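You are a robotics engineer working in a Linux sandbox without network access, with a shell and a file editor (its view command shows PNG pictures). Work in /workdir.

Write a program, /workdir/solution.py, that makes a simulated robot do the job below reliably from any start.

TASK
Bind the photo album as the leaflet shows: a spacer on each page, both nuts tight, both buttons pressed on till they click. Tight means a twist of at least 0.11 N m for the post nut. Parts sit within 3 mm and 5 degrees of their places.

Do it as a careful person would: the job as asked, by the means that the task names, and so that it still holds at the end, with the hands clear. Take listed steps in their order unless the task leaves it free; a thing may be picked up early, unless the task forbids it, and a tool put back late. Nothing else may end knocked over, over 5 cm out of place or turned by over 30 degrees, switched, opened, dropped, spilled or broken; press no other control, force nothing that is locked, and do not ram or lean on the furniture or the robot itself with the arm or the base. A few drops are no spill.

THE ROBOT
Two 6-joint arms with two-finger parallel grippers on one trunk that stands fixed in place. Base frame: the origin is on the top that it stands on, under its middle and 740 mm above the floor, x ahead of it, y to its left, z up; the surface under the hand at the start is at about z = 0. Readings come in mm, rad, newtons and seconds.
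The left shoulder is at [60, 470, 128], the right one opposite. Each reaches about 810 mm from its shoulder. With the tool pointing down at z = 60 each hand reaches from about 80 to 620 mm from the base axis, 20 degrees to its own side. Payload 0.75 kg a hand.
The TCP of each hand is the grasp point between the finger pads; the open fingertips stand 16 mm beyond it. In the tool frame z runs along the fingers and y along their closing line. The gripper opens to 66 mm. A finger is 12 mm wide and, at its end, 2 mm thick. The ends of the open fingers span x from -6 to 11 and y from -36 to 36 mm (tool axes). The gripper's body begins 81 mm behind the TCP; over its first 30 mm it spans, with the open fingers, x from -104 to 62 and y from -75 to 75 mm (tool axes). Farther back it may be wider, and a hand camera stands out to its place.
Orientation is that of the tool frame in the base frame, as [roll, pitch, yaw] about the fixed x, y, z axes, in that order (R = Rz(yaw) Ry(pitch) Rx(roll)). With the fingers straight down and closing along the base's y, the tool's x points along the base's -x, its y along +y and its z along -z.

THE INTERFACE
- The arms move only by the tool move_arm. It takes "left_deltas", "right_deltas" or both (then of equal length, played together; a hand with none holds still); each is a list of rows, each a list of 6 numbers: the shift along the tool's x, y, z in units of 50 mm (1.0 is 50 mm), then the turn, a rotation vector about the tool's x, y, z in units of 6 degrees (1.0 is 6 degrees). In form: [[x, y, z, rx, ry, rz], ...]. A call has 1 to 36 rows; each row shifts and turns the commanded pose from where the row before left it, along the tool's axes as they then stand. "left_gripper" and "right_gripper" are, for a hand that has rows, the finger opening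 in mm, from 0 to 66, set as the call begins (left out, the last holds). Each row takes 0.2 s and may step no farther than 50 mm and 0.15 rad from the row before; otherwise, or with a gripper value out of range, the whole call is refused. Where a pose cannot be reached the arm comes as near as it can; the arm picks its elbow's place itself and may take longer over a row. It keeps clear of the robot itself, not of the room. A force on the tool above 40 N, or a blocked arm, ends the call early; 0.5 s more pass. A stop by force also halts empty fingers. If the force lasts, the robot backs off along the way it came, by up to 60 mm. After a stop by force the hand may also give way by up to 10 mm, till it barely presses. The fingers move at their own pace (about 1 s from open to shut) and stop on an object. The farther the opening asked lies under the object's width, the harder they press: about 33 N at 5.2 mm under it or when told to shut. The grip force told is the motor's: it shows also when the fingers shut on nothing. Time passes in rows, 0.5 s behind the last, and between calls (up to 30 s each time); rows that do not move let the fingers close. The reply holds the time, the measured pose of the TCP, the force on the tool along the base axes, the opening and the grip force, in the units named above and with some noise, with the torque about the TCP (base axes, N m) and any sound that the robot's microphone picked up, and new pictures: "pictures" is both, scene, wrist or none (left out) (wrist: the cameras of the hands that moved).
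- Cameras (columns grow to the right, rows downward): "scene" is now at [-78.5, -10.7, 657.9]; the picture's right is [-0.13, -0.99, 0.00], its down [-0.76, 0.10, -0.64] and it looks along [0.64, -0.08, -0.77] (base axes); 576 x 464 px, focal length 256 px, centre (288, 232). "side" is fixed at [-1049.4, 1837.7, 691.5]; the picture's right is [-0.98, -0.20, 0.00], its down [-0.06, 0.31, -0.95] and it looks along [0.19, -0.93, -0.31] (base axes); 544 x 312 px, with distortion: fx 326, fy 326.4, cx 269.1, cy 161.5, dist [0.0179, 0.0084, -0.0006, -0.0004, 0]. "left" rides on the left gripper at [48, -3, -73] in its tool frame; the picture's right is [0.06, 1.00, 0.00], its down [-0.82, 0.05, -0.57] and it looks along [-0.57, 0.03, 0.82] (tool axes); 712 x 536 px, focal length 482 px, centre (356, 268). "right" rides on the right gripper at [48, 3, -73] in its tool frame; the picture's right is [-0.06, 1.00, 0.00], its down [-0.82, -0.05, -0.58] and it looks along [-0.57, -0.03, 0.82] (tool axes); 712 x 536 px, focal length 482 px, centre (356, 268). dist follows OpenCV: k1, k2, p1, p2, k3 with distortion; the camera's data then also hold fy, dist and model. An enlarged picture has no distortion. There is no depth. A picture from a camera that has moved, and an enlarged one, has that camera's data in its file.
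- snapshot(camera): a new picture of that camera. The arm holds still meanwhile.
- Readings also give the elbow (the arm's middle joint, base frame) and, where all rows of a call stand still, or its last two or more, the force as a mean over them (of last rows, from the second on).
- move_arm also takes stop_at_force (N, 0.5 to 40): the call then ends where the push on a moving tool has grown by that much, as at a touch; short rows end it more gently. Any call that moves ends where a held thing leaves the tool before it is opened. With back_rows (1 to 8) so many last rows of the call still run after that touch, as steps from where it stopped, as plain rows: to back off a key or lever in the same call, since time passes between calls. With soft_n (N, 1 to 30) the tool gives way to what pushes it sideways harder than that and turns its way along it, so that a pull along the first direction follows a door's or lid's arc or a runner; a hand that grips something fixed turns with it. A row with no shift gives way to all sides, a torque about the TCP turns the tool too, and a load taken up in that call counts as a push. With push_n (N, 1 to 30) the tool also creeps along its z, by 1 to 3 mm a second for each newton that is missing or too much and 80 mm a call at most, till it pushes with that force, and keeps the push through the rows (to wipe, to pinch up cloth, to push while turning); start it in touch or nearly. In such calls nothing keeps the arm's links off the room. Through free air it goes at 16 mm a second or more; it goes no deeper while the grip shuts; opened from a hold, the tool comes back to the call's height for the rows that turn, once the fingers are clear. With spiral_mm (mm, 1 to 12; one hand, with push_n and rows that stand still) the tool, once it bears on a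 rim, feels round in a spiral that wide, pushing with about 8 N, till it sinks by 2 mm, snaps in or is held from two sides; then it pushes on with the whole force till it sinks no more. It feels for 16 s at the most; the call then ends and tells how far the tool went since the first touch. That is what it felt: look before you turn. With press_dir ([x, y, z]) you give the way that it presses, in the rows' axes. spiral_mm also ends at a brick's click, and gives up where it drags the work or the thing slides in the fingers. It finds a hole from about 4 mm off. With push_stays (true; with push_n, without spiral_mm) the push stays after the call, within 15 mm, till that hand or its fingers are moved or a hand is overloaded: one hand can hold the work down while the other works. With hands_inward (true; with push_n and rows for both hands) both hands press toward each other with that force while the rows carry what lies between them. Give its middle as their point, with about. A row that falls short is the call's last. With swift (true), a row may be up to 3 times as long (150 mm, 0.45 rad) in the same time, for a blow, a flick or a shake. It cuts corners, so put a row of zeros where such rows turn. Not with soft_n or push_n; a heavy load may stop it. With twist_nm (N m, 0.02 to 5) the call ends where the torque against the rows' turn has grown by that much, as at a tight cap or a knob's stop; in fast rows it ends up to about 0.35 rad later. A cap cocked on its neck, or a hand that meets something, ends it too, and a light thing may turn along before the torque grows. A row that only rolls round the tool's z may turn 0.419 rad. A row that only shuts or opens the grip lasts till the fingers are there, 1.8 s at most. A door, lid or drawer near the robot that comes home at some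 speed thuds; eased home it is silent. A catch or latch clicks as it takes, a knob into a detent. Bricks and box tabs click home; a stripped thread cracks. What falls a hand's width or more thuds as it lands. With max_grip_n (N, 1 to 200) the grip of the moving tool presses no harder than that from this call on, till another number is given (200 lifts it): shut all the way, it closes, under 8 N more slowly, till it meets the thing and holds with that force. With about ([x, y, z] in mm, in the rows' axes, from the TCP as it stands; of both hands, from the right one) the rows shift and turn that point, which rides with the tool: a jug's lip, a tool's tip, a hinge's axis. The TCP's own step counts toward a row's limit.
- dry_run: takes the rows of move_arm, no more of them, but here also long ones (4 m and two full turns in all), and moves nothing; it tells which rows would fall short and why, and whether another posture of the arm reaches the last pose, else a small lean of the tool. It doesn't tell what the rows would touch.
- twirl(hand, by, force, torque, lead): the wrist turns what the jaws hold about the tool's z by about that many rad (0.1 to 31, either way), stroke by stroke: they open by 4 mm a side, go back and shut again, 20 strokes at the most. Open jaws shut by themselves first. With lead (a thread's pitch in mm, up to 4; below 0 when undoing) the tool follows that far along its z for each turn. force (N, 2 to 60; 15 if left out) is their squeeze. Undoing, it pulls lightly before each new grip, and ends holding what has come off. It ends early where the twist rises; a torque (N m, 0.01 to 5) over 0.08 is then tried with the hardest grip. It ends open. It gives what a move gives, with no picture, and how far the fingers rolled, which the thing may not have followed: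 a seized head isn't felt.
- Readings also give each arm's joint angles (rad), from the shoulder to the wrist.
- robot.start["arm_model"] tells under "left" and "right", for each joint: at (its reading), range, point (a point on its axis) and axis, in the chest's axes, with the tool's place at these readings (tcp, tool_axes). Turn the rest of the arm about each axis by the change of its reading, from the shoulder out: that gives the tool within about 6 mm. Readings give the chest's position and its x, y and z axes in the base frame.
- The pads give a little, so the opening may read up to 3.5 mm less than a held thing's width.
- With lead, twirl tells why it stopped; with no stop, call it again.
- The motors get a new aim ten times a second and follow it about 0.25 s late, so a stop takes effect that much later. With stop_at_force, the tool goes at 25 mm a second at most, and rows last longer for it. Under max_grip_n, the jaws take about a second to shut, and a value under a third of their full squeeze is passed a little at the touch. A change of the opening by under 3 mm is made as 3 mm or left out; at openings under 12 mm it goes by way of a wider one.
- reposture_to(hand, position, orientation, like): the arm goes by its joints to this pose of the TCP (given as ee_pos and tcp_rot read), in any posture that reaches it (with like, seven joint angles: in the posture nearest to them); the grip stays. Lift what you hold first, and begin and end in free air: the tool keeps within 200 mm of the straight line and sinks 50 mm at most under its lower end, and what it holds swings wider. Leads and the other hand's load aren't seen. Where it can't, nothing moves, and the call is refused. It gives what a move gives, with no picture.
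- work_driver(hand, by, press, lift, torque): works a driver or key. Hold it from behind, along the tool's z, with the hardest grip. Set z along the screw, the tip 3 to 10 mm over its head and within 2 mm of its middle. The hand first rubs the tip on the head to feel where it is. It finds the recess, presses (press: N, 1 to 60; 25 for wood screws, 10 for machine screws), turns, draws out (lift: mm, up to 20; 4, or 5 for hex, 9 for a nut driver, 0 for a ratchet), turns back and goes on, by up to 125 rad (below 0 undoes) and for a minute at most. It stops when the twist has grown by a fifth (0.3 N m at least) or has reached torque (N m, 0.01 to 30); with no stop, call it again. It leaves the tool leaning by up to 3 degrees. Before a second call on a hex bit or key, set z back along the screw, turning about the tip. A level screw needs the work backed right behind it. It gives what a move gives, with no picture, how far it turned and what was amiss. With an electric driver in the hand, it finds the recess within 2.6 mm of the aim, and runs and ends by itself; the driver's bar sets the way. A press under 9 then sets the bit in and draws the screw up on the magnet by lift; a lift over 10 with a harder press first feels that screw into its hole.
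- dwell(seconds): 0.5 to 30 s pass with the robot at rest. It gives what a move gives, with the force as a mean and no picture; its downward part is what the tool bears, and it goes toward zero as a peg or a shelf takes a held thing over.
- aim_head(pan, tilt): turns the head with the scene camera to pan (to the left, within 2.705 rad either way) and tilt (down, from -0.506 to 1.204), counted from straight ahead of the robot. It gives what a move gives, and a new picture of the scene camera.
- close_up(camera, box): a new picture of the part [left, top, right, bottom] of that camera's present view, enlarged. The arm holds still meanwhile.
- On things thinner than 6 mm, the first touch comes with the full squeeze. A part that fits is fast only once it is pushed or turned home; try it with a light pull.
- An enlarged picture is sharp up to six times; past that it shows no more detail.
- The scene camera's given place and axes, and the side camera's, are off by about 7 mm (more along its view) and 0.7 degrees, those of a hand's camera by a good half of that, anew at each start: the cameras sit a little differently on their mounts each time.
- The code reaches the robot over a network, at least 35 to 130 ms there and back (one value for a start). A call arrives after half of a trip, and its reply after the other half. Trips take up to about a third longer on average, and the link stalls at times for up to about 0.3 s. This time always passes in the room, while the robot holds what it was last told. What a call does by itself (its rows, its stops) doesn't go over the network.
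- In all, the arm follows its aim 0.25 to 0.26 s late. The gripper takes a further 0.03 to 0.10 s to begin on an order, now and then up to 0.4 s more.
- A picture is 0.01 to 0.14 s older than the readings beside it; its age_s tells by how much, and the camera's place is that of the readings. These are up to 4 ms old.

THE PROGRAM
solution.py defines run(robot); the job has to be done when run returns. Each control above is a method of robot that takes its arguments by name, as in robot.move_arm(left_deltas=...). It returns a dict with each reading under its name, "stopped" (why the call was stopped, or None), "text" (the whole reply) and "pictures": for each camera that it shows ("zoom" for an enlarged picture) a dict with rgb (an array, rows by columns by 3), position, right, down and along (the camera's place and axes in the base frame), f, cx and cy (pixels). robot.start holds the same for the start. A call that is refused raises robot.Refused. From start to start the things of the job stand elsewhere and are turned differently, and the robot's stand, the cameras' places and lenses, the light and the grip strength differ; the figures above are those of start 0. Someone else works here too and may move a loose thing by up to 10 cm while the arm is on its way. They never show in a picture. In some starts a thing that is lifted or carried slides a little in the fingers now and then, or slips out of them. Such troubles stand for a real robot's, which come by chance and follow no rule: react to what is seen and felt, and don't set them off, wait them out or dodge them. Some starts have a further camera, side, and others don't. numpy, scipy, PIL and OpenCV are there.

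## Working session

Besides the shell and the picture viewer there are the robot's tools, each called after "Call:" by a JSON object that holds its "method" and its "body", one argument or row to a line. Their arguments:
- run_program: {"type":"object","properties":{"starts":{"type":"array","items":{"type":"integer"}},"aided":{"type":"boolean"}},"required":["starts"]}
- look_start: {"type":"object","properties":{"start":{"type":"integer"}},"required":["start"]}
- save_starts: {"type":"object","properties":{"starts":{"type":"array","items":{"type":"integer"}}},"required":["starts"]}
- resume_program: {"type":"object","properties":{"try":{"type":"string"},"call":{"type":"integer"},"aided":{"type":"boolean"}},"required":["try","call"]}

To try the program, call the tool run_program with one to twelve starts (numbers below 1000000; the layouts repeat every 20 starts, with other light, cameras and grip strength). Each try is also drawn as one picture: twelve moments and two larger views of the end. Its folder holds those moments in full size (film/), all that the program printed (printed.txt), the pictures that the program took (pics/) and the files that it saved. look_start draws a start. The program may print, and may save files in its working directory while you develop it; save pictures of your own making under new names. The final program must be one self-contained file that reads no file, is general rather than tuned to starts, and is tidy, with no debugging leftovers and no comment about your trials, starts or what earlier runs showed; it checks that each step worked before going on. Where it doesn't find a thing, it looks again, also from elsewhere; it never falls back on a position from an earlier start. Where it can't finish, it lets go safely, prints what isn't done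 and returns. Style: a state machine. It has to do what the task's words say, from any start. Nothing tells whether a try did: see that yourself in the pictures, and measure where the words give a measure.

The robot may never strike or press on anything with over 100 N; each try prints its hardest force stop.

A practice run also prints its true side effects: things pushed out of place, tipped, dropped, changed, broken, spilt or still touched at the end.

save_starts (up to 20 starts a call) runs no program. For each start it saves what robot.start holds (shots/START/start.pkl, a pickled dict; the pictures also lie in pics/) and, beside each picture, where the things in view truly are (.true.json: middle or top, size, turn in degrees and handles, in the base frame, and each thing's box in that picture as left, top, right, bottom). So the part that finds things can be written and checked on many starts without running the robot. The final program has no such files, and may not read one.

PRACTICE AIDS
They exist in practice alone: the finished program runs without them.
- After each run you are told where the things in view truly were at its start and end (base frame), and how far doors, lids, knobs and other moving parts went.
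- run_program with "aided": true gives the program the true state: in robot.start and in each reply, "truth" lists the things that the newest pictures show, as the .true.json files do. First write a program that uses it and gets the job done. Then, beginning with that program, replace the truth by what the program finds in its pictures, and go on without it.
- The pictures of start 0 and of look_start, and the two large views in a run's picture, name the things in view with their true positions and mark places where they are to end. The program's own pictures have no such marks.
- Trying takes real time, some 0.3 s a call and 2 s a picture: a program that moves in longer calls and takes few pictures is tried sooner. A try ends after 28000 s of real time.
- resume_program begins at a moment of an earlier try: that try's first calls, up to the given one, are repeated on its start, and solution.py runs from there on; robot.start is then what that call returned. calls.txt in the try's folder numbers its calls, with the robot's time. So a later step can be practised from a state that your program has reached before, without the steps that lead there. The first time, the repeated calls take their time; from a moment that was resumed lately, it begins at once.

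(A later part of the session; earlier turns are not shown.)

```bash
cd /workdir && cat src/40_body.py src/50_arm.py
```

```text
# ---------------------------------------------------------------- what the arm's readings mean

JOINTS = [0, 1, 3, 4, 5, 6]


class Chain:
    """The arm's kinematics as its readings have them."""

    def __init__(self, start, hand):
        model = start['arm_model'][hand]
        chest = pose_of(start['chest position'], nearest_rotation(np.array(start['chest axes'], float).T))
        self.zero, self.limits = np.array(model['at'])[JOINTS], np.array(model['range'])[JOINTS]
        self.points = apply(chest, np.array(model['point'])[JOINTS])
        axes = np.array(model['axis'])[JOINTS] @ chest[:3, :3].T
        self.axes = axes / norm(axes, axis=1)[:, None]
        self.tool = chest @ pose_of(model['tcp'], nearest_rotation(np.array(model['tool_axes']).T))

    def forward(self, angles):
        """The tool's pose, and the points and axes of the joints."""
        pose, points, axes = np.eye(4), [], []
        for point, axis, angle in zip(self.points, self.axes, angles - self.zero):
            points.append(apply(pose, point))
            axes.append(pose[:3, :3] @ axis)
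            rotation = rotation_of(axis * angle)
            pose = pose @ pose_of(point - rotation @ point, rotation)
        return pose @ self.tool, np.array(points), np.array(axes)

    def inverse(self, goal, angles, forward=None):
        """The joint angles, near the given ones, that bring the tool to the goal; None if there are none."""
        for _ in range(40):
            pose, points, axes = (forward or self.forward)(angles)
            jacobian = np.r_[np.cross(axes, pose[:3, 3] - points).T, axes.T]
            error = np.r_[goal[:3, 3] - pose[:3, 3], rotvec_of(goal[:3, :3] @ pose[:3, :3].T)]
            change = np.linalg.lstsq(jacobian, error, rcond=None)[0]
            if abs(change).max() < 1e-6:
                return angles
            angles = angles + change * min(1.0, 0.3 / abs(change).max())
        return None


class Calibration:
    """Where the fingers and the camera truly are at given readings.

    Its numbers are the joints' offsets (6), their sag under weight (4), the error of the camera's
    mount (6) and of the arm's foot (5).
    """
    PRIOR = np.r_[0.03, 0.008, 0.01, 0.05, 0.035, 0.04, [0.003] * 4, [5.0] * 3, [0.005] * 3, 15.0, 15.0, 1.5, 0.004, 0.004]

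    def __init__(self, chain, mount):
        self.chain, self.nominal_mount = chain, mount
        self.numbers = np.zeros(len(self.PRIOR))

    def forward(self, angles):
        pose, points, axes = self.chain.forward(angles)
        levers = np.cross(axes, apply(pose, (0, 0, -120)) - points)[1:5, 2] / (-400, -300, -80, -80)
        errors = self.numbers[:6] + np.r_[0, self.numbers[6:10] * levers, 0]
        foot = self.chain.points[0]
        moved = pose_of(foot) @ step_pose(np.r_[self.numbers[16:21], 0]) @ pose_of(-foot)
        pose, points, axes = self.chain.forward(angles + errors)
        return moved @ pose, points, axes

    def tool(self, angles):
        return self.forward(angles)[0]

    @property
    def mount(self):
        return step_pose(self.numbers[10:16]) @ self.nominal_mount

    def camera(self, angles):
        return self.tool(angles) @ self.mount

    def fit(self, records, album):
        """Fits the numbers to sightings of the back cover, which lies at the pose album; tells each one's misfit."""
        def residuals(scaled):
            self.numbers = scaled * self.PRIOR
            return np.concatenate([scaled] + [weight @ step_between(self.camera(angles) @ seen, album)
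                                              for angles, seen, weight in records])

        result = least_squares(residuals, self.numbers / self.PRIOR, loss='soft_l1', f_scale=3)
        return norm(residuals(result.x)[len(result.x):].reshape(-1, 6), axis=1)


# ---------------------------------------------------------------- one arm

PLAY = np.array([4.5, 12.0, 7.0, 2.5, 1.5, 3.5]) * 1e-3     # half of each joint's dead band from friction
PAD = np.array([2.5, 0.0, 16.0])    # between the fingertips, in the tool frame
OPEN = 66.0
WRIST = 200.0       # from the wrist's middle to the TCP
SAFE_Z = 110.0      # at this height the hand clears all that lies on the table
STIFFNESS = 135e3   # N mm for each rad by which shoulder or elbow lags
STILL = np.zeros(6)
ROW_UNITS = np.repeat([50, 6 * DEG], 3)
FINGER = np.array([(-3, -0.5, 17.5), (10, -0.5, 17.5), (10, 3, 17.5), (-6, 0, -2), (13, 0, -2), (-24, 4.5, -50),
                   (27, 4, -50), (27, 45, -40), (-24, 70, -55)])    # a finger's hull, from its pad


def steps_along(poses):
    return np.array([step_between(a, b) for a, b in zip(poses, poses[1:])])


class Arm:
    """Moves one hand to true poses, against the lag and friction of its joints."""

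    def __init__(self, robot, hand):
        self.robot, self.hand = robot, hand
        self.side = 1 if hand == 'left' else -1
        self.chain = Chain(robot.start, hand)
        self.foot = self.chain.points[0]
        self.clicks = 0
        self.take(robot.start)
        self.command = self.read_pose
        self.calibration = Calibration(self.chain, inv(self.read_pose) @ camera_pose(robot.start['pictures'][hand]))
        self.bias, self.cast, self.parked = np.zeros(6), np.zeros(3), False

    def take(self, reply):
        """Takes the readings of a reply."""
        self.reply = reply
        rotation = Rotation.from_euler('xyz', reply[self.hand + '_tcp_rot']).as_matrix()
        self.read_pose = pose_of(reply[self.hand + '_ee_pos'], rotation)
        coarse = np.array(reply[self.hand + '_joint angles'])[JOINTS]
        fine = self.chain.inverse(self.read_pose, coarse)
        self.angles = coarse if fine is None else fine
        self.width, self.squeeze = reply[self.hand + '_gripper_width'], reply[self.hand + '_gripper_force']
        self.force = np.array(reply[self.hand + '_wrist_force'])
        self.clicks += any(sound in str(reply.get('heard')) for sound in ('snap', 'click'))

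    @property
    def pose(self):
        return self.calibration.tool(self.angles)

    @property
    def twist(self):
        """How far the tool can roll forward before its wrist stands in the middle."""
        return self.side * self.angles[5]

    def holds(self, width):
        return self.squeeze > 3 and -4.5 < self.width - width < 0.6

    def bearing(self, pose):
        return np.arctan2(pose[1, 3] - self.foot[1], pose[0, 3] - self.foot[0])

    def distance(self, pose):
        return norm(pose[:2, 3] - self.foot[:2])

    def twist_at(self, pose):
        return wrapped(yaw_of(pose) - self.bearing(pose) - np.pi)

    def upright(self, position, twist=0.0):
        """The pose with the fingers straight down at this position; untwisted, the camera looks outward."""
        return pointing_down(position, self.bearing(pose_of(position)) + np.pi + twist)

    def around(self, bearing, distance, z, lean=0.0):
        """A pose told from the arm's foot; the bearing counts toward the arm's own side."""
        way = self.side * bearing
        return self.upright(np.r_[self.foot[:2] + distance * np.array([np.cos(way), np.sin(way)]), z]) @ turn(y=lean)

    def angles_for(self, goal):
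        """The readings at which the tool is truly at the goal; None if it is out of easy reach."""
        seed = np.array([-self.side * self.bearing(goal), 0.4, 1.3, 0, 1.44, self.side * self.twist_at(goal)])
        angles = self.chain.inverse(goal, seed, self.calibration.forward)
        margin = np.array([0.1, 0.05, 0.22, 0.1, 0.08, 0.12])
        low, high = self.chain.limits[:, 0] + margin, self.chain.limits[:, 1] - margin
        return angles if angles is not None and np.all((low < angles) & (angles < high)) else None

    def reaches(self, goal):
        return self.angles_for(goal) is not None

    def raised(self, pose, z=SAFE_Z):
        """The pose brought up to the height z, or as far toward it as the arm reaches."""
        poses = (shift(z=rise) @ pose for rise in np.arange(z - pose[2, 3], 0, -8))
        return next((pose for pose in poses if self.reaches(pose)), pose)

    def waypoints(self, start, end, count):
        """Poses from start to end that swing round the arm's foot, with the wrist inside its range."""
        def polar(pose):
            twist = rotvec_of(inv(self.upright(pose[:3, 3])) @ pose)
            return np.r_[self.side * self.bearing(pose), self.distance(pose), pose[2, 3], twist]

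        a, b = polar(start), polar(end)
        shares = np.arange(count + 1) / count
        shares = 0.5 * shares + 0.25 * (1 - np.cos(np.pi * shares))
        return [self.around(*point[:3]) @ turn(*point[3:]) for point in a + shares[:, None] * (b - a)]

    def clears(self, *goals):
        """Whether the hand can go through these poses without meeting the robot's own body."""
        poses = [self.command]
        for goal in goals:
            angles = self.angles_for(goal)
            if angles is None:
                return False
            poses += self.waypoints(poses[-1], self.chain.forward(angles)[0], 6)[1:]
        reply = self.robot.dry_run(**{self.hand + '_deltas': (steps_along(poses) / ROW_UNITS).tolist()})
        return 'fall short' not in reply['text']

    def play(self, steps, grip=None, **options):
        """Plays steps of the commanded pose and keeps track of it; tells why the robot stopped early, or None."""
        self.parked = False
        if grip is not None:
            options[self.hand + '_gripper'] = float(np.clip(grip, 0, OPEN))
        pivot = shift(*options.get('about', ()))
        for first in range(0, len(steps), 36):
            part = np.asarray(steps[first:first + 36], float)
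            self.take(self.robot.move_arm(**{self.hand + '_deltas': (part / ROW_UNITS).tolist()}, **options))
            if self.reply['stopped'] or 'out of reach' in self.reply['text']:
                self.command, self.bias = self.read_pose, np.zeros(6)
                return self.reply['stopped'] or 'out of reach'
            for step in part:
                self.command = self.command @ pivot @ step_pose(step) @ inv(pivot)
        if 'push_n' in options:
            self.command = self.command @ shift(z=step_between(self.command, self.read_pose)[2] + 8)
        return None

    def glide(self, goal, pace=40.0, rest=0, **options):
        """Goes straight to the goal through free air, and learns from where the joints come to rest."""
        before, angles = self.angles, self.angles_for(goal)
        if angles is None:
            raise OutOfReach(self.hand)
        way = np.sign(angles - before) * (abs(angles - before) > 6e-4)
        aim = angles + self.bias + 0.85 * way * PLAY
        for count in itertools.count(1):
            steps = steps_along(self.waypoints(self.command, self.chain.forward(aim)[0], count))
            if norm(steps[:, :3], axis=1).max() <= pace and norm(steps[:, 3:], axis=1).max() <= 0.145:
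                break
        stopped = self.play(list(steps) + [STILL] * rest, **options)
        if stopped:
            raise OutOfReach(self.hand) if stopped == 'out of reach' else Setback(stopped)
        lag = aim - self.angles
        moved = way * (self.angles - before) > 1.5e-3
        self.bias += 0.6 * moved * (lag - way * PLAY - self.bias)
        self.bias += 0.8 * (np.clip(self.bias, lag - PLAY, lag + PLAY) - self.bias)

    def move(self, goal, grip=None, **options):
        """Goes to the goal; by way of the safe height, unless it is close by."""
        if apart(self.pose, goal) > 25 or abs(self.twist_at(goal) - self.twist) > 0.4:
            if self.pose[2, 3] < SAFE_Z - 25:
                self.glide(self.raised(self.pose), pace=25)
            if goal[2, 3] < SAFE_Z - 25:
                self.glide(self.raised(goal), grip=grip)
                options.setdefault('pace', 20)
        self.glide(goal, grip=grip, **options)

    def park(self):
        if not self.parked:
            self.move(pointing_down((250, self.side * 330, 190), np.pi))
            self.parked = True

    def sink(self, goal, point, depth, loose):
        """One step of a steady descent, which also steers the point of the tool to within loose of its place.

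        The wrist does the steering, so that no big joint has to reverse.
        """
        lever = self.pose[:3, :3] @ (point + WRIST * UP)
        yaw = UP * np.clip(0.9 * wrapped(yaw_of(goal) - yaw_of(self.pose)), -0.05, 0.05)
        amiss = -self.offset(goal, point)[:2]
        amiss *= 0.9 * np.clip(norm(amiss) - loose, 0, 6) / max(norm(amiss), 1e-6)
        swing = yaw + np.cross(UP, np.r_[amiss, 0] - np.cross(yaw, lever)) / lever[2]
        wrist = pose_of(apply(self.command, (0, 0, -WRIST)))
        end = shift(z=-depth) @ wrist @ turn(*swing) @ inv(wrist) @ self.command
        count = max(1, round(depth / 3.5))
        stopped = self.play([step_between(self.command, end) / count] * count)
        if stopped:
            raise Setback(stopped)

    def descend(self, goal, point, slack, force=5.0, loose=0.0):
        """Comes down on the goal until the point is within slack of its height, or the tool is held up with the force."""
        height = self.offset(goal, point)[2]
        for _ in range(20):
            if height < slack:
                break
            self.sink(goal, point, np.clip(height / 2.5, 3.0, 7.0), loose)
            before, height = height, self.offset(goal, point)[2]
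            D('    sink', self.offset(goal, point), self.force)  #D
            if self.force[2] > force + 5 * (before - height > 1):
                break

    def relief(self):
        """The step that takes up the lag of shoulder and elbow, so that both begin to lift the tool together."""
        pose, points, axes = self.chain.forward(self.angles)
        levers = np.cross(axes, apply(pose, (0, 0, -WRIST)) - points)[:3]
        lifting = np.sign(np.linalg.lstsq(levers.T, UP, rcond=None)[0])
        change = np.r_[0, (lifting * PLAY[:3] + levers @ self.force / STIFFNESS)[1:], 0, 0.004, 0]
        return step_between(pose, self.chain.forward(self.angles + np.clip(change, -0.06, 0.06))[0])

    def withdraw(self, height, grip=None):
        """Lifts the tool straight out of a touch, until it has risen by the height."""
        end = self.pose[2, 3] + height
        up = np.r_[self.command[2, :3], 0, 0, 0]
        steps = [STILL] * (grip is not None) + [self.relief()]
        D('    rise from', self.pose[:3, 3], end, self.force, fmt(steps[-1]))  #D
        for _ in range(6):
            rise = max(end + 2 - self.pose[2, 3], 0)
            count = int(rise / 12) + 1
            self.play(steps + [up * rise / count] * count, grip)
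            D('    rise', self.pose[:3, 3], self.force)  #D
            if self.pose[2, 3] > end - 1:
                break
            steps, grip = [], None

    def roll(self, angle, pace=0.41, **options):
        """Turns the tool about its z; tells why the robot stopped early, or None."""
        count = int(abs(angle) / pace) + 1
        return self.play([(0, 0, 0, 0, 0, angle / count)] * count, **options)

    def grip(self, opening):
        self.play([STILL] * 4, opening)

    def offset(self, goal, points):
        """How points of the tool frame lie from their places at the goal."""
        return apply(self.pose, points) - apply(goal, points)

    def look(self, goal=None, **options):
        """A view from the goal, or from as near to it as the arm comes."""
        try:
            if goal is None:
                self.play([STILL] * 2, pictures='wrist', **options)
            else:
                self.move(goal, rest=2, pictures='wrist', **options)
        except OutOfReach:
            self.play([STILL] * 2, pictures='wrist')
        if self.hand not in (self.reply.get('pictures') or {}):
            self.take(self.robot.snapshot(camera=self.hand))
        view = View(self.reply['pictures'][self.hand], self.calibration.camera(self.angles), self.cast)
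        for side in (1, -1):
            view.hide(apply(self.pose, (FINGER + (0, self.width / 2, 0)) * (1, side, 1)))
        return view
```

```bash
cd /workdir && cat src/60_scout.py
```

```text
# ---------------------------------------------------------------- the leaflet

@dataclass
class Part:
    name: str
    shape: Shape
    colour: str
    seat: np.ndarray            # where it belongs, in the back cover's frame
    home: np.ndarray = None     # where it was first seen
    place: np.ndarray = None    # where it was last seen or put
    fast: bool = False          # whether it has been turned tight or has clicked
    pushes: int = 0             # how often the fingertips have pushed it down
    misses: tuple = ()          # the tool's poses at which it could not be taken


def leaflet():
    """The parts in the order in which the leaflet mounts them."""
    parts, top = [], 0.0
    for colour in PAGE_COLOURS:
        parts.append(Part('the %s page' % colour, PAGE, colour, shift(z=top + PAGE.height)))
        top += PAGE.height + SPACER.height
        parts.append(Part('the spacer on the %s page' % colour, SPACER, 'kraft', shift(0, HOLE_Y, top)))
    top += COVER.height
    parts.append(Part('the front cover', COVER, 'teal', shift(z=top)))
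    for name, end in (('left', -1), ('right', 1)):
        parts.append(Part('the %s nut' % name, NUT, 'brass', shift(end * HOLE_X, HOLE_Y, top + NUT.height)))
    for colour, end in (('red', -1), ('yellow', 1)):
        parts.append(Part('the %s button' % colour, BUTTON, colour, shift(end * STUD_X, STUD_Y, top + BUTTON.height)))
    return parts


# ---------------------------------------------------------------- finding things

TABLE = np.array([[20.0, -560.0], [510.0, 560.0]])      # corners of the part of the table that is searched
ALL_ROUND = np.arange(0, 360, 5) * DEG
# Views of the back cover: along it, across it and above it, then the tool's turns about x, y and z in degrees.
CALIBRATION_VIEWS = ((90, 0, 125, 0, 0, 0), (95, -10, 135, 0, 0, 40), (95, 0, 110, 0, -17, 0), (85, -25, 135, 0, 17, 0),
                     (90, 0, 115, 17, 0, 0), (90, 0, 115, -17, 0, 0), (60, -45, 150, 0, 0, 90), (90, 10, 135, 0, 0, -35),
                     (70, 10, 85, 0, 0, 0))
# Views of the table: distance from the arm's foot, height, lean and bearings, the last two in degrees.
SWEEP = ((390, 250, 10, (-68, -45, -22, 0)), (260, 290, 15, (-15, -50, -85)), (200, 240, 30, (-100, -60, -20, 15)))
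SHEET_GRIPS = (48, 48, 26, 56)      # from a sheet's middle; its rack stands in between
TILTS = [turn(*tilt * np.array([np.cos(way), np.sin(way)])) for tilt, count in ((0.45, 6), (0.9, 8), (1.45, 8))
         for way in np.arange(count) * 2 * np.pi / count]


class Scout:
    """Keeps the two arms out of each other's way, and finds the album and the loose parts."""

    def __init__(self, robot):
        self.robot = robot
        self.arms = [Arm(robot, hand) for hand in ('left', 'right')]
        self.album = None       # the pose of the back cover
        self.views = []         # the last sweep of the table
        self.vacated = []       # shapes and poses in that sweep that have been dealt with
        self.mounted = []

    def use(self, arm):
        """Gives the work to this arm; the other one goes out of its way."""
        if arm is not self.arm:
            self.arm.park()
            arm.take(self.arm.reply)
            self.arm = arm
        return arm

    def end_of(self, arm):
        """The end of the album that is nearer to the arm, as the sign of its x."""
        return 1 if apply(inv(self.album), arm.foot)[0] > 0 else -1

    def arm_for(self, part):
        """The arm that mounts a nut or a button."""
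        return min(self.arms, key=lambda arm: arm.distance(self.album @ part.seat))

    def along(self, arm, pose, position):
        """A tool pose at the position in a sheet's frame, from which the camera looks along the sheet."""
        end = self.end_of(arm)
        return pose @ pointing_down(np.multiply(position, (end, 1, 1)), 0 if end > 0 else np.pi)

    def sheet_grasp(self, arm, part, pose):
        """The fingers take a sheet by its long edges and reach a little under it; after a miss, at another place."""
        tilt = np.cross(UP, pose[:3, 2])
        flatter = shift(*pose[:3, 3]) @ turn(*-tilt * np.clip(1 - 0.3 / max(norm(tilt), 1e-6), 0, 1)) @ pose_of(rotation=pose[:3, :3])
        return self.along(arm, flatter, (SHEET_GRIPS[len(part.misses) % len(SHEET_GRIPS)], 0, PAD[2] - part.shape.height - 3.5))

    # ------------------------------------------------------------ the album

    def views_of_the_middle(self):
        """Views that may show the album, each with the spread of its camera's errors."""
        for arm in self.arms:
            self.use(arm).park()
        picture = self.robot.aim_head(pan=0.0, tilt=0.9)['pictures']['scene']
        yield View(picture, camera_pose(picture)), spread(5, 0.1, 0.05, 5)
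        for arm in self.arms[::-1]:
            for bearing in (-56, -46, -66):
                yield self.use(arm).look(arm.around(bearing * DEG, 450, 170), grip=OPEN), spread(10, 10, 6, 6)

    def find_album(self):
        for view, sigma in self.views_of_the_middle():
            guesses = propose([view], BACK, 'white', (180, -200), (500, 200), BACK_Z, ALL_ROUND[:36] - np.pi, 3)
            fit = best_fit([view], BACK, 'white', guesses, sigma, 8)
            D('album', fit.support, fit.count, fit.pose[:3, 3], yaw_of(fit.pose) / DEG)  #D
            if fit.sure(0.8, 55):
                self.album = level(np.r_[fit.pose[:2, 3], BACK_Z], yaw_of(fit.pose))
                return
        raise Setback('the back cover is not to be seen')

    def calibrate_arm(self, arm):
        """Learns the arm's errors from views of the back cover; gives the last view."""
        records, casts, album = [], [], self.album
        for *position, x, y, z in CALIBRATION_VIEWS:
            goal = self.along(arm, album, position) @ turn(z=-arm.side * z * DEG) @ turn(x * DEG, y * DEG)
            view = self.use(arm).look(goal, grip=OPEN)
            guesses = propose([view], BACK, 'white', album[:2, 3] - 60, album[:2, 3] + 60, BACK_Z,
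                              yaw_of(album) + np.arange(-9, 10, 3) * DEG, 2)
            fit = best_fit([view], BACK, 'white', guesses, spread(10, 10, 6, 6), 4 if len(records) > 2 else 12)
            D(arm.hand, 'back', fit.support, fit.count, fmt(step_between(album, fit.pose)))  #D
            if fit.sure(0.75, 55):
                covariance = inv(fit.information + 1e-6 * np.eye(6)) + np.diag(spread(0.06, 0.06, 0.04, 0.04) ** 2)
                records.append((arm.angles, inv(view.pose) @ fit.pose, np.linalg.cholesky(inv(covariance)).T))
                casts.append(view.tone_at(apply(fit.pose, BACK.face)) - tone(COLOURS['white']))
                arm.calibration.fit(records, album)
        if len(records) >= 5:
            records = [record for record, misfit in zip(records, arm.calibration.fit(records, album)) if misfit < 12]
        if len(records) < 5:
            raise Setback('the views of the back cover do not agree')
        misfit = arm.calibration.fit(records, album)  #D
        D('calib', misfit, np.degrees(arm.calibration.numbers[:6]), arm.calibration.numbers[16:19], np.median(casts, 0))  #D
        arm.calibration.fit(records, album)
        arm.cast = np.median(casts, 0) * (1, 1, 0)
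        view.pose = arm.calibration.camera(arm.angles)
        return view

    def face_posts(self, views):
        """Turns the album's frame so that the posts stand at its positive y."""
        def strangeness(album):
            posts = [apply(album, [(x, HOLE_Y, z) for z in range(14, 36, 2)]) for x in (-HOLE_X, HOLE_X)]
            tones = [view.tone_at(post) for view in views for post in posts]
            return np.mean([1.0 if seen is None else norm((seen - tone(COLOURS['brass']))[:2]) for seen in tones])

        D('posts', strangeness(self.album), strangeness(self.album @ turn(z=np.pi)))  #D
        self.album = min((self.album, self.album @ turn(z=np.pi)), key=strangeness)

    def follow_album(self, part, pose, share):
        """Moves the album's frame toward where a mounted sheet is seen."""
        step = step_between(self.album, levelled(pose) @ inv(part.seat))
        self.album = self.album @ step_pose(share * step * (1, 1, 0, 0, 0, 1))

    def sight_album(self, view, reach):
        """Takes the album's place anew from its topmost leaf, if the view shows that within reach of its old place."""
        leaves = [done for done in self.mounted if done.shape in (PAGE, COVER)]
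        top = leaves[-1] if leaves else Part('the back cover', BACK, 'white', np.eye(4))
        pose = self.album @ top.seat
        for done in self.mounted:
            if done.seat[2, 3] > top.seat[2, 3]:
                view.hide(apply(self.album @ done.seat, done.shape.points))
        guesses = [pose] + propose([view], top.shape, top.colour, pose[:2, 3] - reach, pose[:2, 3] + reach, pose[2, 3],
                                   yaw_of(pose) + np.linspace(-1, 1, 21) * reach / 200)
        fit = best_fit([view], top.shape, top.colour, guesses, spread(2, 0.5, 0.3, 1), 3)
        D('album', fit.support, fit.count, fit.keys, fmt(step_between(pose, fit.pose)))  #D
        if fit.sure(0.7, 20 if reach < 10 else 55) and (top.shape is BACK or fit.colour == top.colour):
            self.follow_album(top, fit.pose, 1.0)

    # ------------------------------------------------------------ the loose parts

    def sweep(self, offset=0.0):
        """Looks over the whole table with both hands."""
        self.views, self.vacated = [], [(BACK, self.album)]
        for arm in sorted(self.arms, key=lambda arm: arm is not self.arm):
            for distance, z, lean, bearings in SWEEP:
                for bearing in bearings:
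                    goal = arm.around((bearing - offset) * DEG, distance, z, lean * DEG)
                    self.views.append(self.use(arm).look(goal, grip=OPEN))

    def swept_places(self, part):
        shape = part.shape
        z = shape.height + (2 if shape.round else RACK_Z)
        return propose(self.views, shape, part.colour, *TABLE, z, [0] if shape.round else ALL_ROUND, 3, 0.25, self.vacated)

    def places_around(self, part, place):
        """Looks round a place from which the part has gone."""
        shape, arm = part.shape, self.use(min(self.arms, key=lambda arm: arm.distance(place)))
        distance, bearing = np.clip(arm.distance(place) - 30, 200, 390), arm.side * arm.bearing(place)
        views = [arm.look(arm.around(bearing + side / distance, distance, 230, 15 * DEG), grip=OPEN) for side in (-90, 0, 90)]
        low, high = np.clip([place[:2, 3] - 150, place[:2, 3] + 150], TABLE[0] - 80, TABLE[1] + 80)
        for z in (2, COVER_Z) if shape.round else (RACK_Z, 2, COVER_Z):
            ignored = [(done.shape, self.album @ done.seat) for done in self.mounted if done.shape.round or z < COVER_Z]
            yield from propose(views, shape, part.colour, low, high, z + shape.height, [0] if shape.round else ALL_ROUND,
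                               2, 0.25, ignored)

    def places(self, part):
        """Where the part may lie, the likeliest place first; looks farther afield as the places run out."""
        if part.place is not None:
            if apart(part.place, self.album) > 100:
                yield part.place
            yield from self.places_around(part, part.place)
        for offset in (None, 0, 12):
            if offset is not None:
                self.sweep(offset)
            for rank, place in enumerate(self.swept_places(part)):
                self.vacated.append((part.shape, place))
                yield place
                if rank == 0 and offset is None:
                    yield from self.places_around(part, place)

    def find(self, part):
        """Finds the part and leaves the arm that is to take it above it; gives the view from there."""
        for place in self.places(part):
            fit, view = (self.examine_round if part.shape.round else self.examine_sheet)(part, place)
            D('examine', part.name, place[:3, 3], '->', fit.support, fit.count, fit.keys, fit.colour, fit.pose[:3, 3], tilt_of(fit.pose) / DEG, yaw_of(fit.pose) / DEG)  #D
            mounted = any(done.shape is part.shape and norm((fit.pose - self.album @ done.seat)[:3, 3]) < 4.5 + 8 * done.shape.round
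                          for done in self.mounted)
            if self.believes(part, fit) and not mounted:
                part.place = fit.pose if tilt_of(fit.pose) > (8 if part.shape.round else 2) * DEG else levelled(fit.pose)
                part.home = part.place if part.home is None else part.home
                return view
        return None

    @staticmethod
    def believes(part, fit):
        if part.shape.round:
            return fit.sure(0.7, 25)
        return fit.sure(0.65, 40) and fit.keys > 0.3 and fit.colour == part.colour

    def examine_sheet(self, part, place):
        shape = part.shape
        options = [(arm, pose, self.sheet_grasp(arm, part, pose)) for arm in self.arms
                   for pose in [levelled(place)] + [levelled(place) @ turn(z=np.pi)] * (shape is SPACER)]
        options = [(arm.distance(grasp) + 60 * abs(arm.twist_at(grasp)), arm, pose, grasp) for arm, pose, grasp in options
                   if arm.reaches(grasp) and arm.reaches(shift(z=40) @ grasp)]
        if not options:
            return Sighting(place), None
        _, arm, place, grasp = min(options, key=lambda option: option[0])
        view = self.use(arm).look(arm.raised(grasp, max(grasp[2, 3] + 75, 100)) @ shift(8), grip=OPEN)
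        flat = [guess for z in (place[2, 3], BOARD_Z + shape.height, shape.height)
                for guess in propose([view], shape, part.colour, place[:2, 3] - 14, place[:2, 3] + 14, z,
                                     yaw_of(place) + np.arange(-8, 9, 2) * DEG)]
        rolls = (25, -25, 50, -50) if shape is SPACER else (9, -9, 18, -18)
        tilts = [turn(x=roll * DEG) for roll in rolls] + [turn(y=pitch * DEG) for pitch in (5, -5, 11, -11, 18, -18)]
        leaning = [guess @ tilt for guess in flat[:2] for tilt in tilts]
        fit = best_fit([view], shape, part.colour, flat + leaning, spread(3, 5, 3, 3), 4)
        if self.believes(part, fit):
            view = arm.look(shift(z=28) @ self.sheet_grasp(arm, part, fit.pose), grip=shape.width + 12)
            fit = fit_shape([view], shape, part.colour, fit.pose, spread(2, 1, 0.5, 1), 2)
        return fit, view

    def examine_round(self, part, place):
        """Looks from both sides and from above, since one view does not tell how the thing leans."""
        shape, arm = part.shape, self.arm_for(part)
        if arm.distance(place) > 530:
            arm = min(self.arms, key=lambda arm: arm.distance(place))
        goals = [arm.upright(place[:3, 3]) @ turn(x=lean) @ shift(z=-height) for lean, height in ((0.6, 115), (-0.6, 115), (0, 90))]
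        views = [self.use(arm).look(goal, grip=OPEN) for goal in goals if arm.reaches(goal)]
        if not views:
            return Sighting(place), None
        levels = (0, BOARD_Z, RACK_Z + 3) if place[2, 3] < 45 else (place[2, 3] - shape.height, BACK_Z)
        flat = [guess for z in levels
                for guess in propose(views, shape, part.colour, place[:2, 3] - 20, place[:2, 3] + 20, z + shape.height, [0])]
        leaning = [guess @ shift(z=-4) @ tilt @ shift(z=4) for guess in flat[:2] for tilt in TILTS]
        return best_fit(views, shape, part.colour, flat + leaning, spread(5, 5, 15, 1), 5), views[-1]

    def free_spot(self):
        """A bare spot on the table that both hands reach, as the working hand sees it now."""
        spots = np.array([(x, y, 0) for x in np.arange(self.album[0, 3] - 130, 130, -20) for y in (0, -25, 25)])
        arm, middle = self.arm, pose_of(spots.mean(0))
        view = arm.look(arm.around(arm.side * arm.bearing(middle), arm.distance(middle) - 50, 230))
        disc = [radius * np.array([np.cos(way), np.sin(way), 0]) for radius in range(0, 46, 5) for way in ALL_ROUND[::3]]
        stretch = [max(each.distance(pose_of(spot)) for each in self.arms) for spot in spots]
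        cost = clutter(view, spots[:, None] + disc) + 0.002 * np.maximum(np.array(stretch) - 505, 0)
        D('spot', cost, spots[cost.argmin()])  #D
        return spots[cost.argmin()]
```

```bash
cd /workdir && cat src/70_binder.py
```

```text
# ---------------------------------------------------------------- the job

class State(Enum):
    CALIBRATE = auto()      # find the album and learn the arms' errors from it
    SURVEY = auto()         # look over the table
    LOCATE = auto()         # find the part whose turn it is
    PICK = auto()
    SET_DOWN = auto()       # lay it down again, for the other hand or for a better grip
    THREAD = auto()         # bring it onto its posts or its stud
    LOWER = auto()          # slide a sheet down the posts and let go
    RUN_DOWN = auto()       # turn a nut until it bears
    TIGHTEN = auto()
    PRESS = auto()          # press a held button on
    PUSH = auto()           # push down with the fingertips what stands too high
    CHECK = auto()          # look whether the part is where it belongs
    RECOVER = auto()
    FINISH = auto()
    DONE = auto()


MOST_SETBACKS = 8           # for one part
STROKE = 2.75               # the wrist turns a nut from this twist to its opposite
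TORQUES = (0.17, 0.17, 0.13)    # N m at which a nut counts as tight; the last is for a grip that slips at the others
# Ways in which a sheet may have slid in the fingers, and a nut or a button.
SHEET_SLIDES = [shift(x, 0, z) @ turn(y=pitch * DEG) for pitch, z in ((0, 0), (4, 0), (-4, 0), (0, -4), (9, 0), (-9, 0))
                for x in (0, 7, -7)]
ROUND_SLIDES = [shift(x, 0, z) for z in (0, -4, 4) for x in (0, 4, -4)]


class Binder(Scout):
    """The state machine: each state is a method of its name that gives the next state."""

    def __init__(self, robot):
        super().__init__(robot)
        self.todo = leaflet()
        self.held = None        # the part's pose in the tool frame, while it is carried
        self.view = None        # the last view of the part before it is taken
        self.offered = False    # whether it has been brought to its seat since it was last found
        self.setbacks = self.slips = 0

    @property
    def part(self):
        return self.todo[0]

    @property
    def seat(self):
        return self.album @ self.part.seat

    @property
    def tips(self):
        """The height of the posts or the stud that the part goes on."""
        return STUD_Z if self.part.shape is BUTTON else POST_Z

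    def run(self):
        state = State.CALIBRATE
        while state is not State.DONE:
            D('==', state.name, self.part.name if self.todo else '', 'clock', self.arm.reply['clock'])  #D
            try:
                state = getattr(self, state.name.lower())()
            except (Setback, self.robot.Refused) as setback:
                print('%s, %s: %s' % (self.part.name, state.name.lower(), setback))
                D('SETBACK', setback)  #D
                self.setbacks += 1
                state = State.RECOVER if self.setbacks <= MOST_SETBACKS + 2 else State.FINISH

    def calibrate(self):
        self.find_album()
        self.face_posts([self.calibrate_arm(arm) for arm in self.arms[::-1]])
        return State.SURVEY

    def survey(self):
        self.sweep()
        return State.LOCATE

    def locate(self):
        self.view = self.find(self.part) if self.setbacks <= MOST_SETBACKS else None
        if self.view is None:
            return State.FINISH
        self.offered = self.is_on(self.part.place)
        self.setbacks += self.offered
        return State.CHECK if self.offered else State.PICK

    def is_on(self, pose):
        """Whether the part, at this pose, is on its posts or its stud."""
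        offsets = apply(pose, self.part.shape.holes) - apply(self.seat, self.part.shape.holes)
        tips = self.tips - self.seat[2, 3] + self.part.shape.height
        return norm(offsets[:, :2], axis=1).max() < 3.5 and -3 < offsets[:, 2].max() < tips - 1

    # ------------------------------------------------------------ taking and carrying

    def round_grasp(self):
        """The best tool pose for a nut or a button: the fingers come down on bare ground and clear the robot."""
        arm, part = self.arm, self.part
        shape, place, tilt = part.shape, part.place, tilt_of(part.place)
        hub = apply(place, (0, 0, -5 if shape is NUT else -2))
        inward = arm.bearing(place) + np.pi
        if tilt > 8 * DEG:
            way = np.arctan2(place[1, 2], place[0, 2])
            options = [(way + flip, sign * lean) for flip, sign in ((0, -1), (np.pi, 1))
                       for lean in (min(tilt, 20 * DEG), 0, -15 * DEG)]
        else:
            options = [(inward + twist, 0) for twist in np.arange(-2.7, 2.8, 0.3)]
            options += [(inward + twist, lean * DEG) for lean in (15, 22, 30) for twist in (0, 0.4, -0.4)]
        grasps = [pointing_down(hub, yaw) @ turn(y=lean) @ shift(*(3.5 * UP - PAD)) for yaw, lean in options]
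        patch = [(x, side * (shape.width / 2 + y), 0) for x in range(-9, 10, 3) for y in range(4, 13, 2) for side in (1, -1)]
        ground = np.array([apply(level(hub * (1, 1, 0) + UP * max(place[2, 3] - shape.height, 0), yaw), patch) for yaw, _ in options])
        costs = clutter(self.view, ground) * (tilt <= 8 * DEG)
        for index, grasp in enumerate(grasps):
            costs[index] += 0.02 * abs(arm.twist_at(grasp)) + 1.5 * np.arccos(np.clip(-grasp[:3, 2] @ place[:3, 2], -1, 1))
            costs[index] += 0.3 * sum(norm(step_between(miss, grasp)[3:] * (4, 4, 1)) < 0.7 for miss in part.misses)
        for index in np.argsort(costs):
            beyond = shift(12 * np.cos(inward), 12 * np.sin(inward), -8) @ grasps[index]
            if arm.reaches(grasps[index]) and arm.clears(arm.raised(beyond), beyond):
                D('grasp', costs, index, np.degrees(options[index]))  #D
                return grasps[index]
        raise OutOfReach(arm.hand)

    def approach_round(self):
        """Brings the open fingers close over a nut or a button and looks once more; gives the grasp."""
        arm, part, grasp = self.arm, self.part, self.round_grasp()
        part.misses += (grasp,)
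        arm.move(arm.raised(grasp), grip=part.shape.width + 14)
        view = arm.look(shift(z=24) @ grasp, pace=20)
        fit = fit_shape([view], part.shape, part.colour, part.place, spread(2, 0.5, 1, 1), 3)
        D('last look', fit.support, fit.count, fmt(step_between(part.place, fit.pose)))  #D
        if not fit.sure(0.4, 12):
            raise Setback('it is no longer there')
        moved = shift(*fit.pose[:2, 3] - part.place[:2, 3])
        part.place = moved @ part.place
        return moved @ grasp

    def pick(self):
        arm, part, shape = self.arm, self.part, self.part.shape
        if shape.round:
            grasp = self.approach_round()
        else:
            grasp = self.sheet_grasp(arm, part, part.place)
            part.misses += (grasp,)
        arm.descend(grasp, PAD, 1.2)
        D('down', arm.offset(grasp, PAD), arm.force)  #D
        if arm.offset(grasp, PAD)[2] > (2.5 if shape.round else 3.2 + shape.height):
            raise Setback('the fingers do not come down beside it')
        arm.grip(shape.width - (4.5 if shape.round else 3.5))
        D('shut', arm.width, arm.squeeze, arm.offset(grasp, PAD))  #D
        if not arm.holds(shape.width):
            raise Setback('the fingers have not taken it')
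        self.held, part.misses = inv(arm.pose) @ part.place, ()
        if shape.round:
            slant = np.arctan2(-self.held[0, 2], -self.held[2, 2])
            self.held = shift(self.held[0, 3], 0, self.held[2, 3]) @ turn(y=slant) @ pointing_down((0, 0, 0), 0)
        arm.withdraw(20)
        if not arm.holds(shape.width):
            raise Setback('it has left the fingers')
        arm.glide(arm.raised(grasp), pace=25)
        return State.SET_DOWN if self.askew or (shape.round and arm is not self.arm_for(part)) else State.THREAD

    @property
    def askew(self):
        """Whether the part leans too much in the fingers to be mounted."""
        return np.pi - tilt_of(self.held) > (6 if self.part.shape.round else 8) * DEG

    def inspect_held(self, goal=None):
        """Sees how the part sits in the fingers, from the goal if one is given; gives the view."""
        arm, part, shape = self.arm, self.part, self.part.shape
        view = arm.look(goal, pace=12) if goal is not None else arm.look()
        if not arm.holds(shape.width):
            raise Setback('it has left the fingers')
        guess = arm.pose @ self.held
        if shape.round:
            fit = best_fit([view], shape, part.colour, [guess @ slide for slide in ROUND_SLIDES], spread(2, 2, 0.3, 1), 2.5)
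            fit.pose = pose_of(fit.pose[:3, 3], guess[:3, :3])
        else:
            pivot = shift(*apply(inv(self.held), PAD))
            fit = best_fit([view], shape, part.colour, [guess @ pivot @ slide @ inv(pivot) for slide in SHEET_SLIDES],
                           spread(3, 2, 3, 2), 3)
        D('held', fit.support, fit.count, fit.keys, fmt(step_between(guess, fit.pose)), arm.width, arm.squeeze)  #D
        if not (fit.sure(0.55, 15) if shape.round else fit.sure(0.55, 35) and fit.keys > 0.2):
            raise Setback('it is not seen in the fingers')
        self.held = inv(arm.pose) @ fit.pose
        view.hide(apply(fit.pose, shape.points))
        return view

    def set_down(self):
        """A sheet goes back to where it lay, a nut or a button onto the table between the hands."""
        arm, part, shape = self.arm, self.part, self.part.shape
        foot = apply(self.held, (0, 0, -shape.height))
        if shape.round:
            spot = self.free_spot()
            lean = np.clip(np.arctan2(self.held[0, 2], -self.held[2, 2]), -30 * DEG, 30 * DEG)
            goals = [arm.upright(spot, twist) @ turn(y=lean) @ shift(*-foot) for twist in (0, 1.5, -1.5, 2.6)]
            goal = next((goal for goal in goals if arm.reaches(goal) and arm.reaches(shift(z=50) @ goal)), goals[0])
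            part.place = level(spot + UP * shape.height)
        else:
            part.place = part.home if arm.reaches(part.home @ inv(self.held)) else levelled(part.place)
            goal = part.place @ inv(self.held)
        arm.move(arm.raised(goal))
        arm.move(shift(z=24) @ goal, pace=20)
        arm.descend(goal, foot, 0.5)
        D('set', arm.offset(goal, foot), arm.force)  #D
        self.let_go(30)
        return State.LOCATE

    def let_go(self, rise):
        self.held = None
        self.arm.withdraw(rise, self.part.shape.width + 13)

    # ------------------------------------------------------------ mounting

    def thread(self):
        arm, part, shape = self.arm, self.part, self.part.shape
        if shape.round:
            arm.move(self.along(arm, self.album, (62, part.seat[1, 3] / 2, 105)))
            self.sight_album(self.inspect_held(), 4)
        on_tips = shift(z=self.tips + shape.height - self.seat[2, 3]) @ self.seat
        if shape.round:
            ways = [on_tips @ turn(z=way + np.pi / 2 * (shape is BUTTON)) for way in (0, np.pi)]
            on_tips = min(ways, key=lambda pose: abs(arm.twist_at(pose)))
        arm.move(shift(z=36) @ on_tips @ inv(self.held))
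        arm.clicks = 0
        for _ in range(7):
            before = apply(self.held, shape.holes)
            self.inspect_held(shift(z=17) @ on_tips @ inv(self.held))
            if self.askew:
                self.setbacks += 1
                return State.SET_DOWN
            if abs(apply(self.held, shape.holes) - before).max() < 3 and self.feel_on(on_tips):
                return {NUT: State.RUN_DOWN, BUTTON: State.PRESS}.get(shape, State.LOWER)
        raise Setback('it does not go on')

    def feel_on(self, on_tips):
        """Lowers the held part past the tips and tells whether it has gone on; if not, lifts it off again.

        While only one hole of a sheet is on, the sheet is swung a little about that one.
        """
        arm, shape = self.arm, self.part.shape
        self.offered, pivot = True, shape.holes.mean(0)
        for depth, swing in ((3.0, 0), (6.0, 0.5), (9.0, -0.5)):
            goal = on_tips @ shift(*pivot) @ turn(z=swing * DEG) @ shift(*-pivot) @ inv(self.held)
            arm.descend(shift(z=-depth - 1) @ goal, apply(self.held, pivot), 1.0)
            self.inspect_held()
            offsets = apply(arm.pose @ self.held, shape.holes) - apply(on_tips, shape.holes)
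            on = ((offsets[:, 2] < -2) | (arm.clicks > 0)) & (norm(offsets[:, :2], axis=1) < 3)
            D('  holes', offsets.ravel(), on, arm.force)  #D
            if on.all():
                return True
            if not on.any() or arm.force[2] > 9:
                break
            pivot = shape.holes[on.argmax()]
        D('STALL')  #D
        arm.withdraw(4 - min(offsets[:, 2].min(), 0))
        return False

    def lower(self):
        arm, shape = self.arm, self.part.shape
        goal, middle = self.seat @ inv(self.held), apply(self.held, shape.holes.mean(0))
        clearance = 5.5 if shape is SPACER else 2.5     # the fingertips stay above the pile and its photos
        goal = shift(z=max(0, self.seat[2, 3] - shape.height + clearance - apply(goal, PAD)[2])) @ goal
        arm.descend(goal, middle, 2.0, force=8, loose=0.7)
        D('lowered', arm.offset(goal, middle), arm.force)  #D
        self.part.place = self.seat
        self.let_go(25)
        return State.CHECK

    def grip_nut(self):
        """Lets go of the nut, rolls the wrist back above it and grips it hard again."""
        arm, clear = self.arm, POST_Z + 11
        self.part.place, self.held = self.seat, None
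        for attempt in range(4):
            arm.withdraw(max(clear - apply(arm.pose, PAD)[2], 0), NUT.width + 18)
            if attempt == 0:
                arm.roll(arm.twist - STROKE - 0.05)
            goal = pointing_down(np.r_[self.seat[:2, 3], COVER_Z + 5.5], yaw_of(arm.pose)) @ shift(*-PAD)
            if norm(arm.offset(goal, PAD)[:2]) > 3 or tilt_of(inv(goal) @ arm.pose) > 1.5 * DEG:
                arm.glide(shift(z=clear + 3 - apply(goal, PAD)[2]) @ goal)
            arm.descend(goal, PAD, 1.5)
            offset = arm.offset(goal, PAD)
            D('  regrip', offset, tilt_of(inv(goal) @ arm.pose) / DEG, arm.force)  #D
            if norm(offset[:2]) < 2 and -3.5 < offset[2] < 2:
                arm.grip(0)
                if not arm.holds(NUT.width):
                    raise Setback('the fingers have not taken it')
                return
        raise Setback('the fingers do not come down beside it')

    def turn_nut(self, angle, pace, torque):
        """Turns the nut with a light push; tells whether it has resisted with that torque."""
        stopped = self.arm.roll(angle, pace, twist_nm=torque, push_n=3, about=[PAD[0], 0, 0])
        D('  turned', self.arm.twist, torque, self.arm.reply[self.arm.hand + '_wrist_torque'], self.arm.width, self.arm.squeeze, apply(self.arm.pose, PAD) - self.seat[:3, 3])  #D
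        if stopped and 'torque' not in stopped:
            raise Setback(stopped)
        return bool(stopped)

    def run_down(self):
        for _ in range(12):
            self.grip_nut()
            if self.turn_nut(self.arm.twist + STROKE, 0.3, 0.11):
                return State.TIGHTEN
        raise Setback('it turns and turns')

    def tighten(self):
        """From a fresh grip, a slow turn measures the twist like a torque wrench."""
        self.grip_nut()
        self.part.fast = self.turn_nut(0.7, 0.05, TORQUES[min(self.slips, len(TORQUES) - 1)])
        if self.part.fast:
            self.let_go(20)
            return State.CHECK
        self.slips += 1
        if self.slips > 2 * len(TORQUES):
            raise Setback('it does not get tight')
        return State.RUN_DOWN

    def press_until_click(self, grip):
        for force in (14, 26):
            if not self.arm.clicks:
                self.arm.play([STILL] * 10, grip, push_n=force)
                D('  pressed', force, apply(self.arm.pose, PAD) - self.seat[:3, 3], self.arm.reply[self.arm.hand + '_wrist_force'], self.arm.clicks)  #D
        self.part.fast = self.part.fast or self.arm.clicks > 0

    def press(self):
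        self.held, self.part.place = None, self.seat
        self.press_until_click(0)
        self.let_go(20)
        return State.CHECK

    def push(self):
        arm, part, shape = self.arm, self.part, self.part.shape
        ends = apply(part.place, shape.holes)
        spot = ends.mean(0) + (ends[ends[:, 2].argmax()] - ends.mean(0)) / 2
        goal = pointing_down(np.r_[spot[:2], self.seat[2, 3]], yaw_of(self.along(arm, self.album, (0, 0, 0)))) @ shift(*-PAD)
        part.pushes += 1
        arm.move(shift(z=part.place[2, 3] - self.seat[2, 3] + 22) @ goal, grip=0)
        arm.descend(goal, PAD, 1.5, force=8)
        if shape is BUTTON:
            self.press_until_click(None)
        arm.withdraw(25)
        return State.CHECK

    # ------------------------------------------------------------ checking

    def sight_seat(self):
        """The part as it is seen on its posts or its stud, or None."""
        part, shape = self.part, self.part.shape
        arm = self.use(self.arm_for(part)) if shape.round else self.arm
        if shape.round:
            guesses, sigma = [shift(z=z) @ self.seat for z in (0, 4)], spread(1, 3, 0.5, 1)
            positions = [(abs(part.seat[0, 3]) + 12, part.seat[1, 3], z) for z in (72, 95)]
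        else:
            spine = shift(*shape.holes.mean(0))
            guesses = [shift(z=z) @ self.seat @ spine @ turn(roll * DEG, pitch * DEG) @ inv(spine) for roll in (0, 10, 20)
                       for z in np.arange(0, POST_Z - self.seat[2, 3] + 5, 6) for pitch in (0, 4, -4)]
            sigma, positions = spread(2, 3, 3, 1), [(x, part.seat[1, 3], z + part.seat[2, 3]) for x, z in ((63, 88), (80, 115))]
        for position in positions:
            view = arm.look(self.along(arm, self.album, position), grip=OPEN)
            fit = best_fit([view], shape, part.colour, guesses, sigma, 3)
            D('seat', fit.support, fit.count, fit.keys, fit.colour, fmt(step_between(self.seat, fit.pose)))  #D
            if self.believes(part, fit) and self.is_on(fit.pose):
                return fit.pose
        self.sight_album(view, 100)
        return None

    def check(self):
        part, shape = self.part, self.part.shape
        if self.setbacks > MOST_SETBACKS:
            return State.FINISH
        pose = self.sight_seat()
        if pose is None and not part.fast:
            self.setbacks += 1
            return State.LOCATE
        part.place = pose = self.seat if pose is None else pose
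        high = (apply(pose, shape.holes) - apply(self.seat, shape.holes))[:, 2].max()
        if shape is NUT and (not part.fast or high > 2):
            self.setbacks += 1
            return State.RUN_DOWN
        if part.pushes < 2 and (not part.fast if shape is BUTTON else high > 4):
            return State.PUSH
        if shape is BUTTON and not part.fast and high > 1:
            raise Setback('it has not clicked')
        if not shape.round:
            self.follow_album(part, pose, 0.5)
        self.mounted.append(self.todo.pop(0))
        self.setbacks = self.slips = 0
        self.offered = False
        return State.LOCATE if self.todo else State.FINISH

    def recover(self):
        arm, part = self.arm, self.part
        if not self.views:
            return State.CALIBRATE
        if self.held is not None:
            if arm.holds(part.shape.width):
                arm.withdraw(max(POST_Z + 25 - apply(arm.pose, PAD)[2], 0))
                return State.SET_DOWN
            lost = arm.pose @ self.held
            part.place = level(np.r_[lost[:2, 3], BOARD_Z + part.shape.height], yaw_of(lost))
        self.held = None
        arm.withdraw(25, max(arm.width, part.shape.width) + 10)
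        return State.CHECK if self.offered else State.LOCATE

    def finish(self):
        """Lets go of what is still held and takes both hands away."""
        try:
            if self.held is not None and self.arm.holds(self.part.shape.width):
                self.arm.descend(shift(z=-self.arm.pose[2, 3]) @ self.arm.pose, PAD, 0.0)
                self.let_go(30)
            for arm in sorted(self.arms, key=lambda arm: arm is not self.arm):
                self.use(arm).park()
        except (Setback, self.robot.Refused) as setback:
            print('The hands may not be clear: %s' % setback)
        print('Not done: %s.' % ', '.join(part.name for part in self.todo) if self.todo else 'The album is bound.')
        return State.DONE


def run(robot):
    Binder(robot).run()
```

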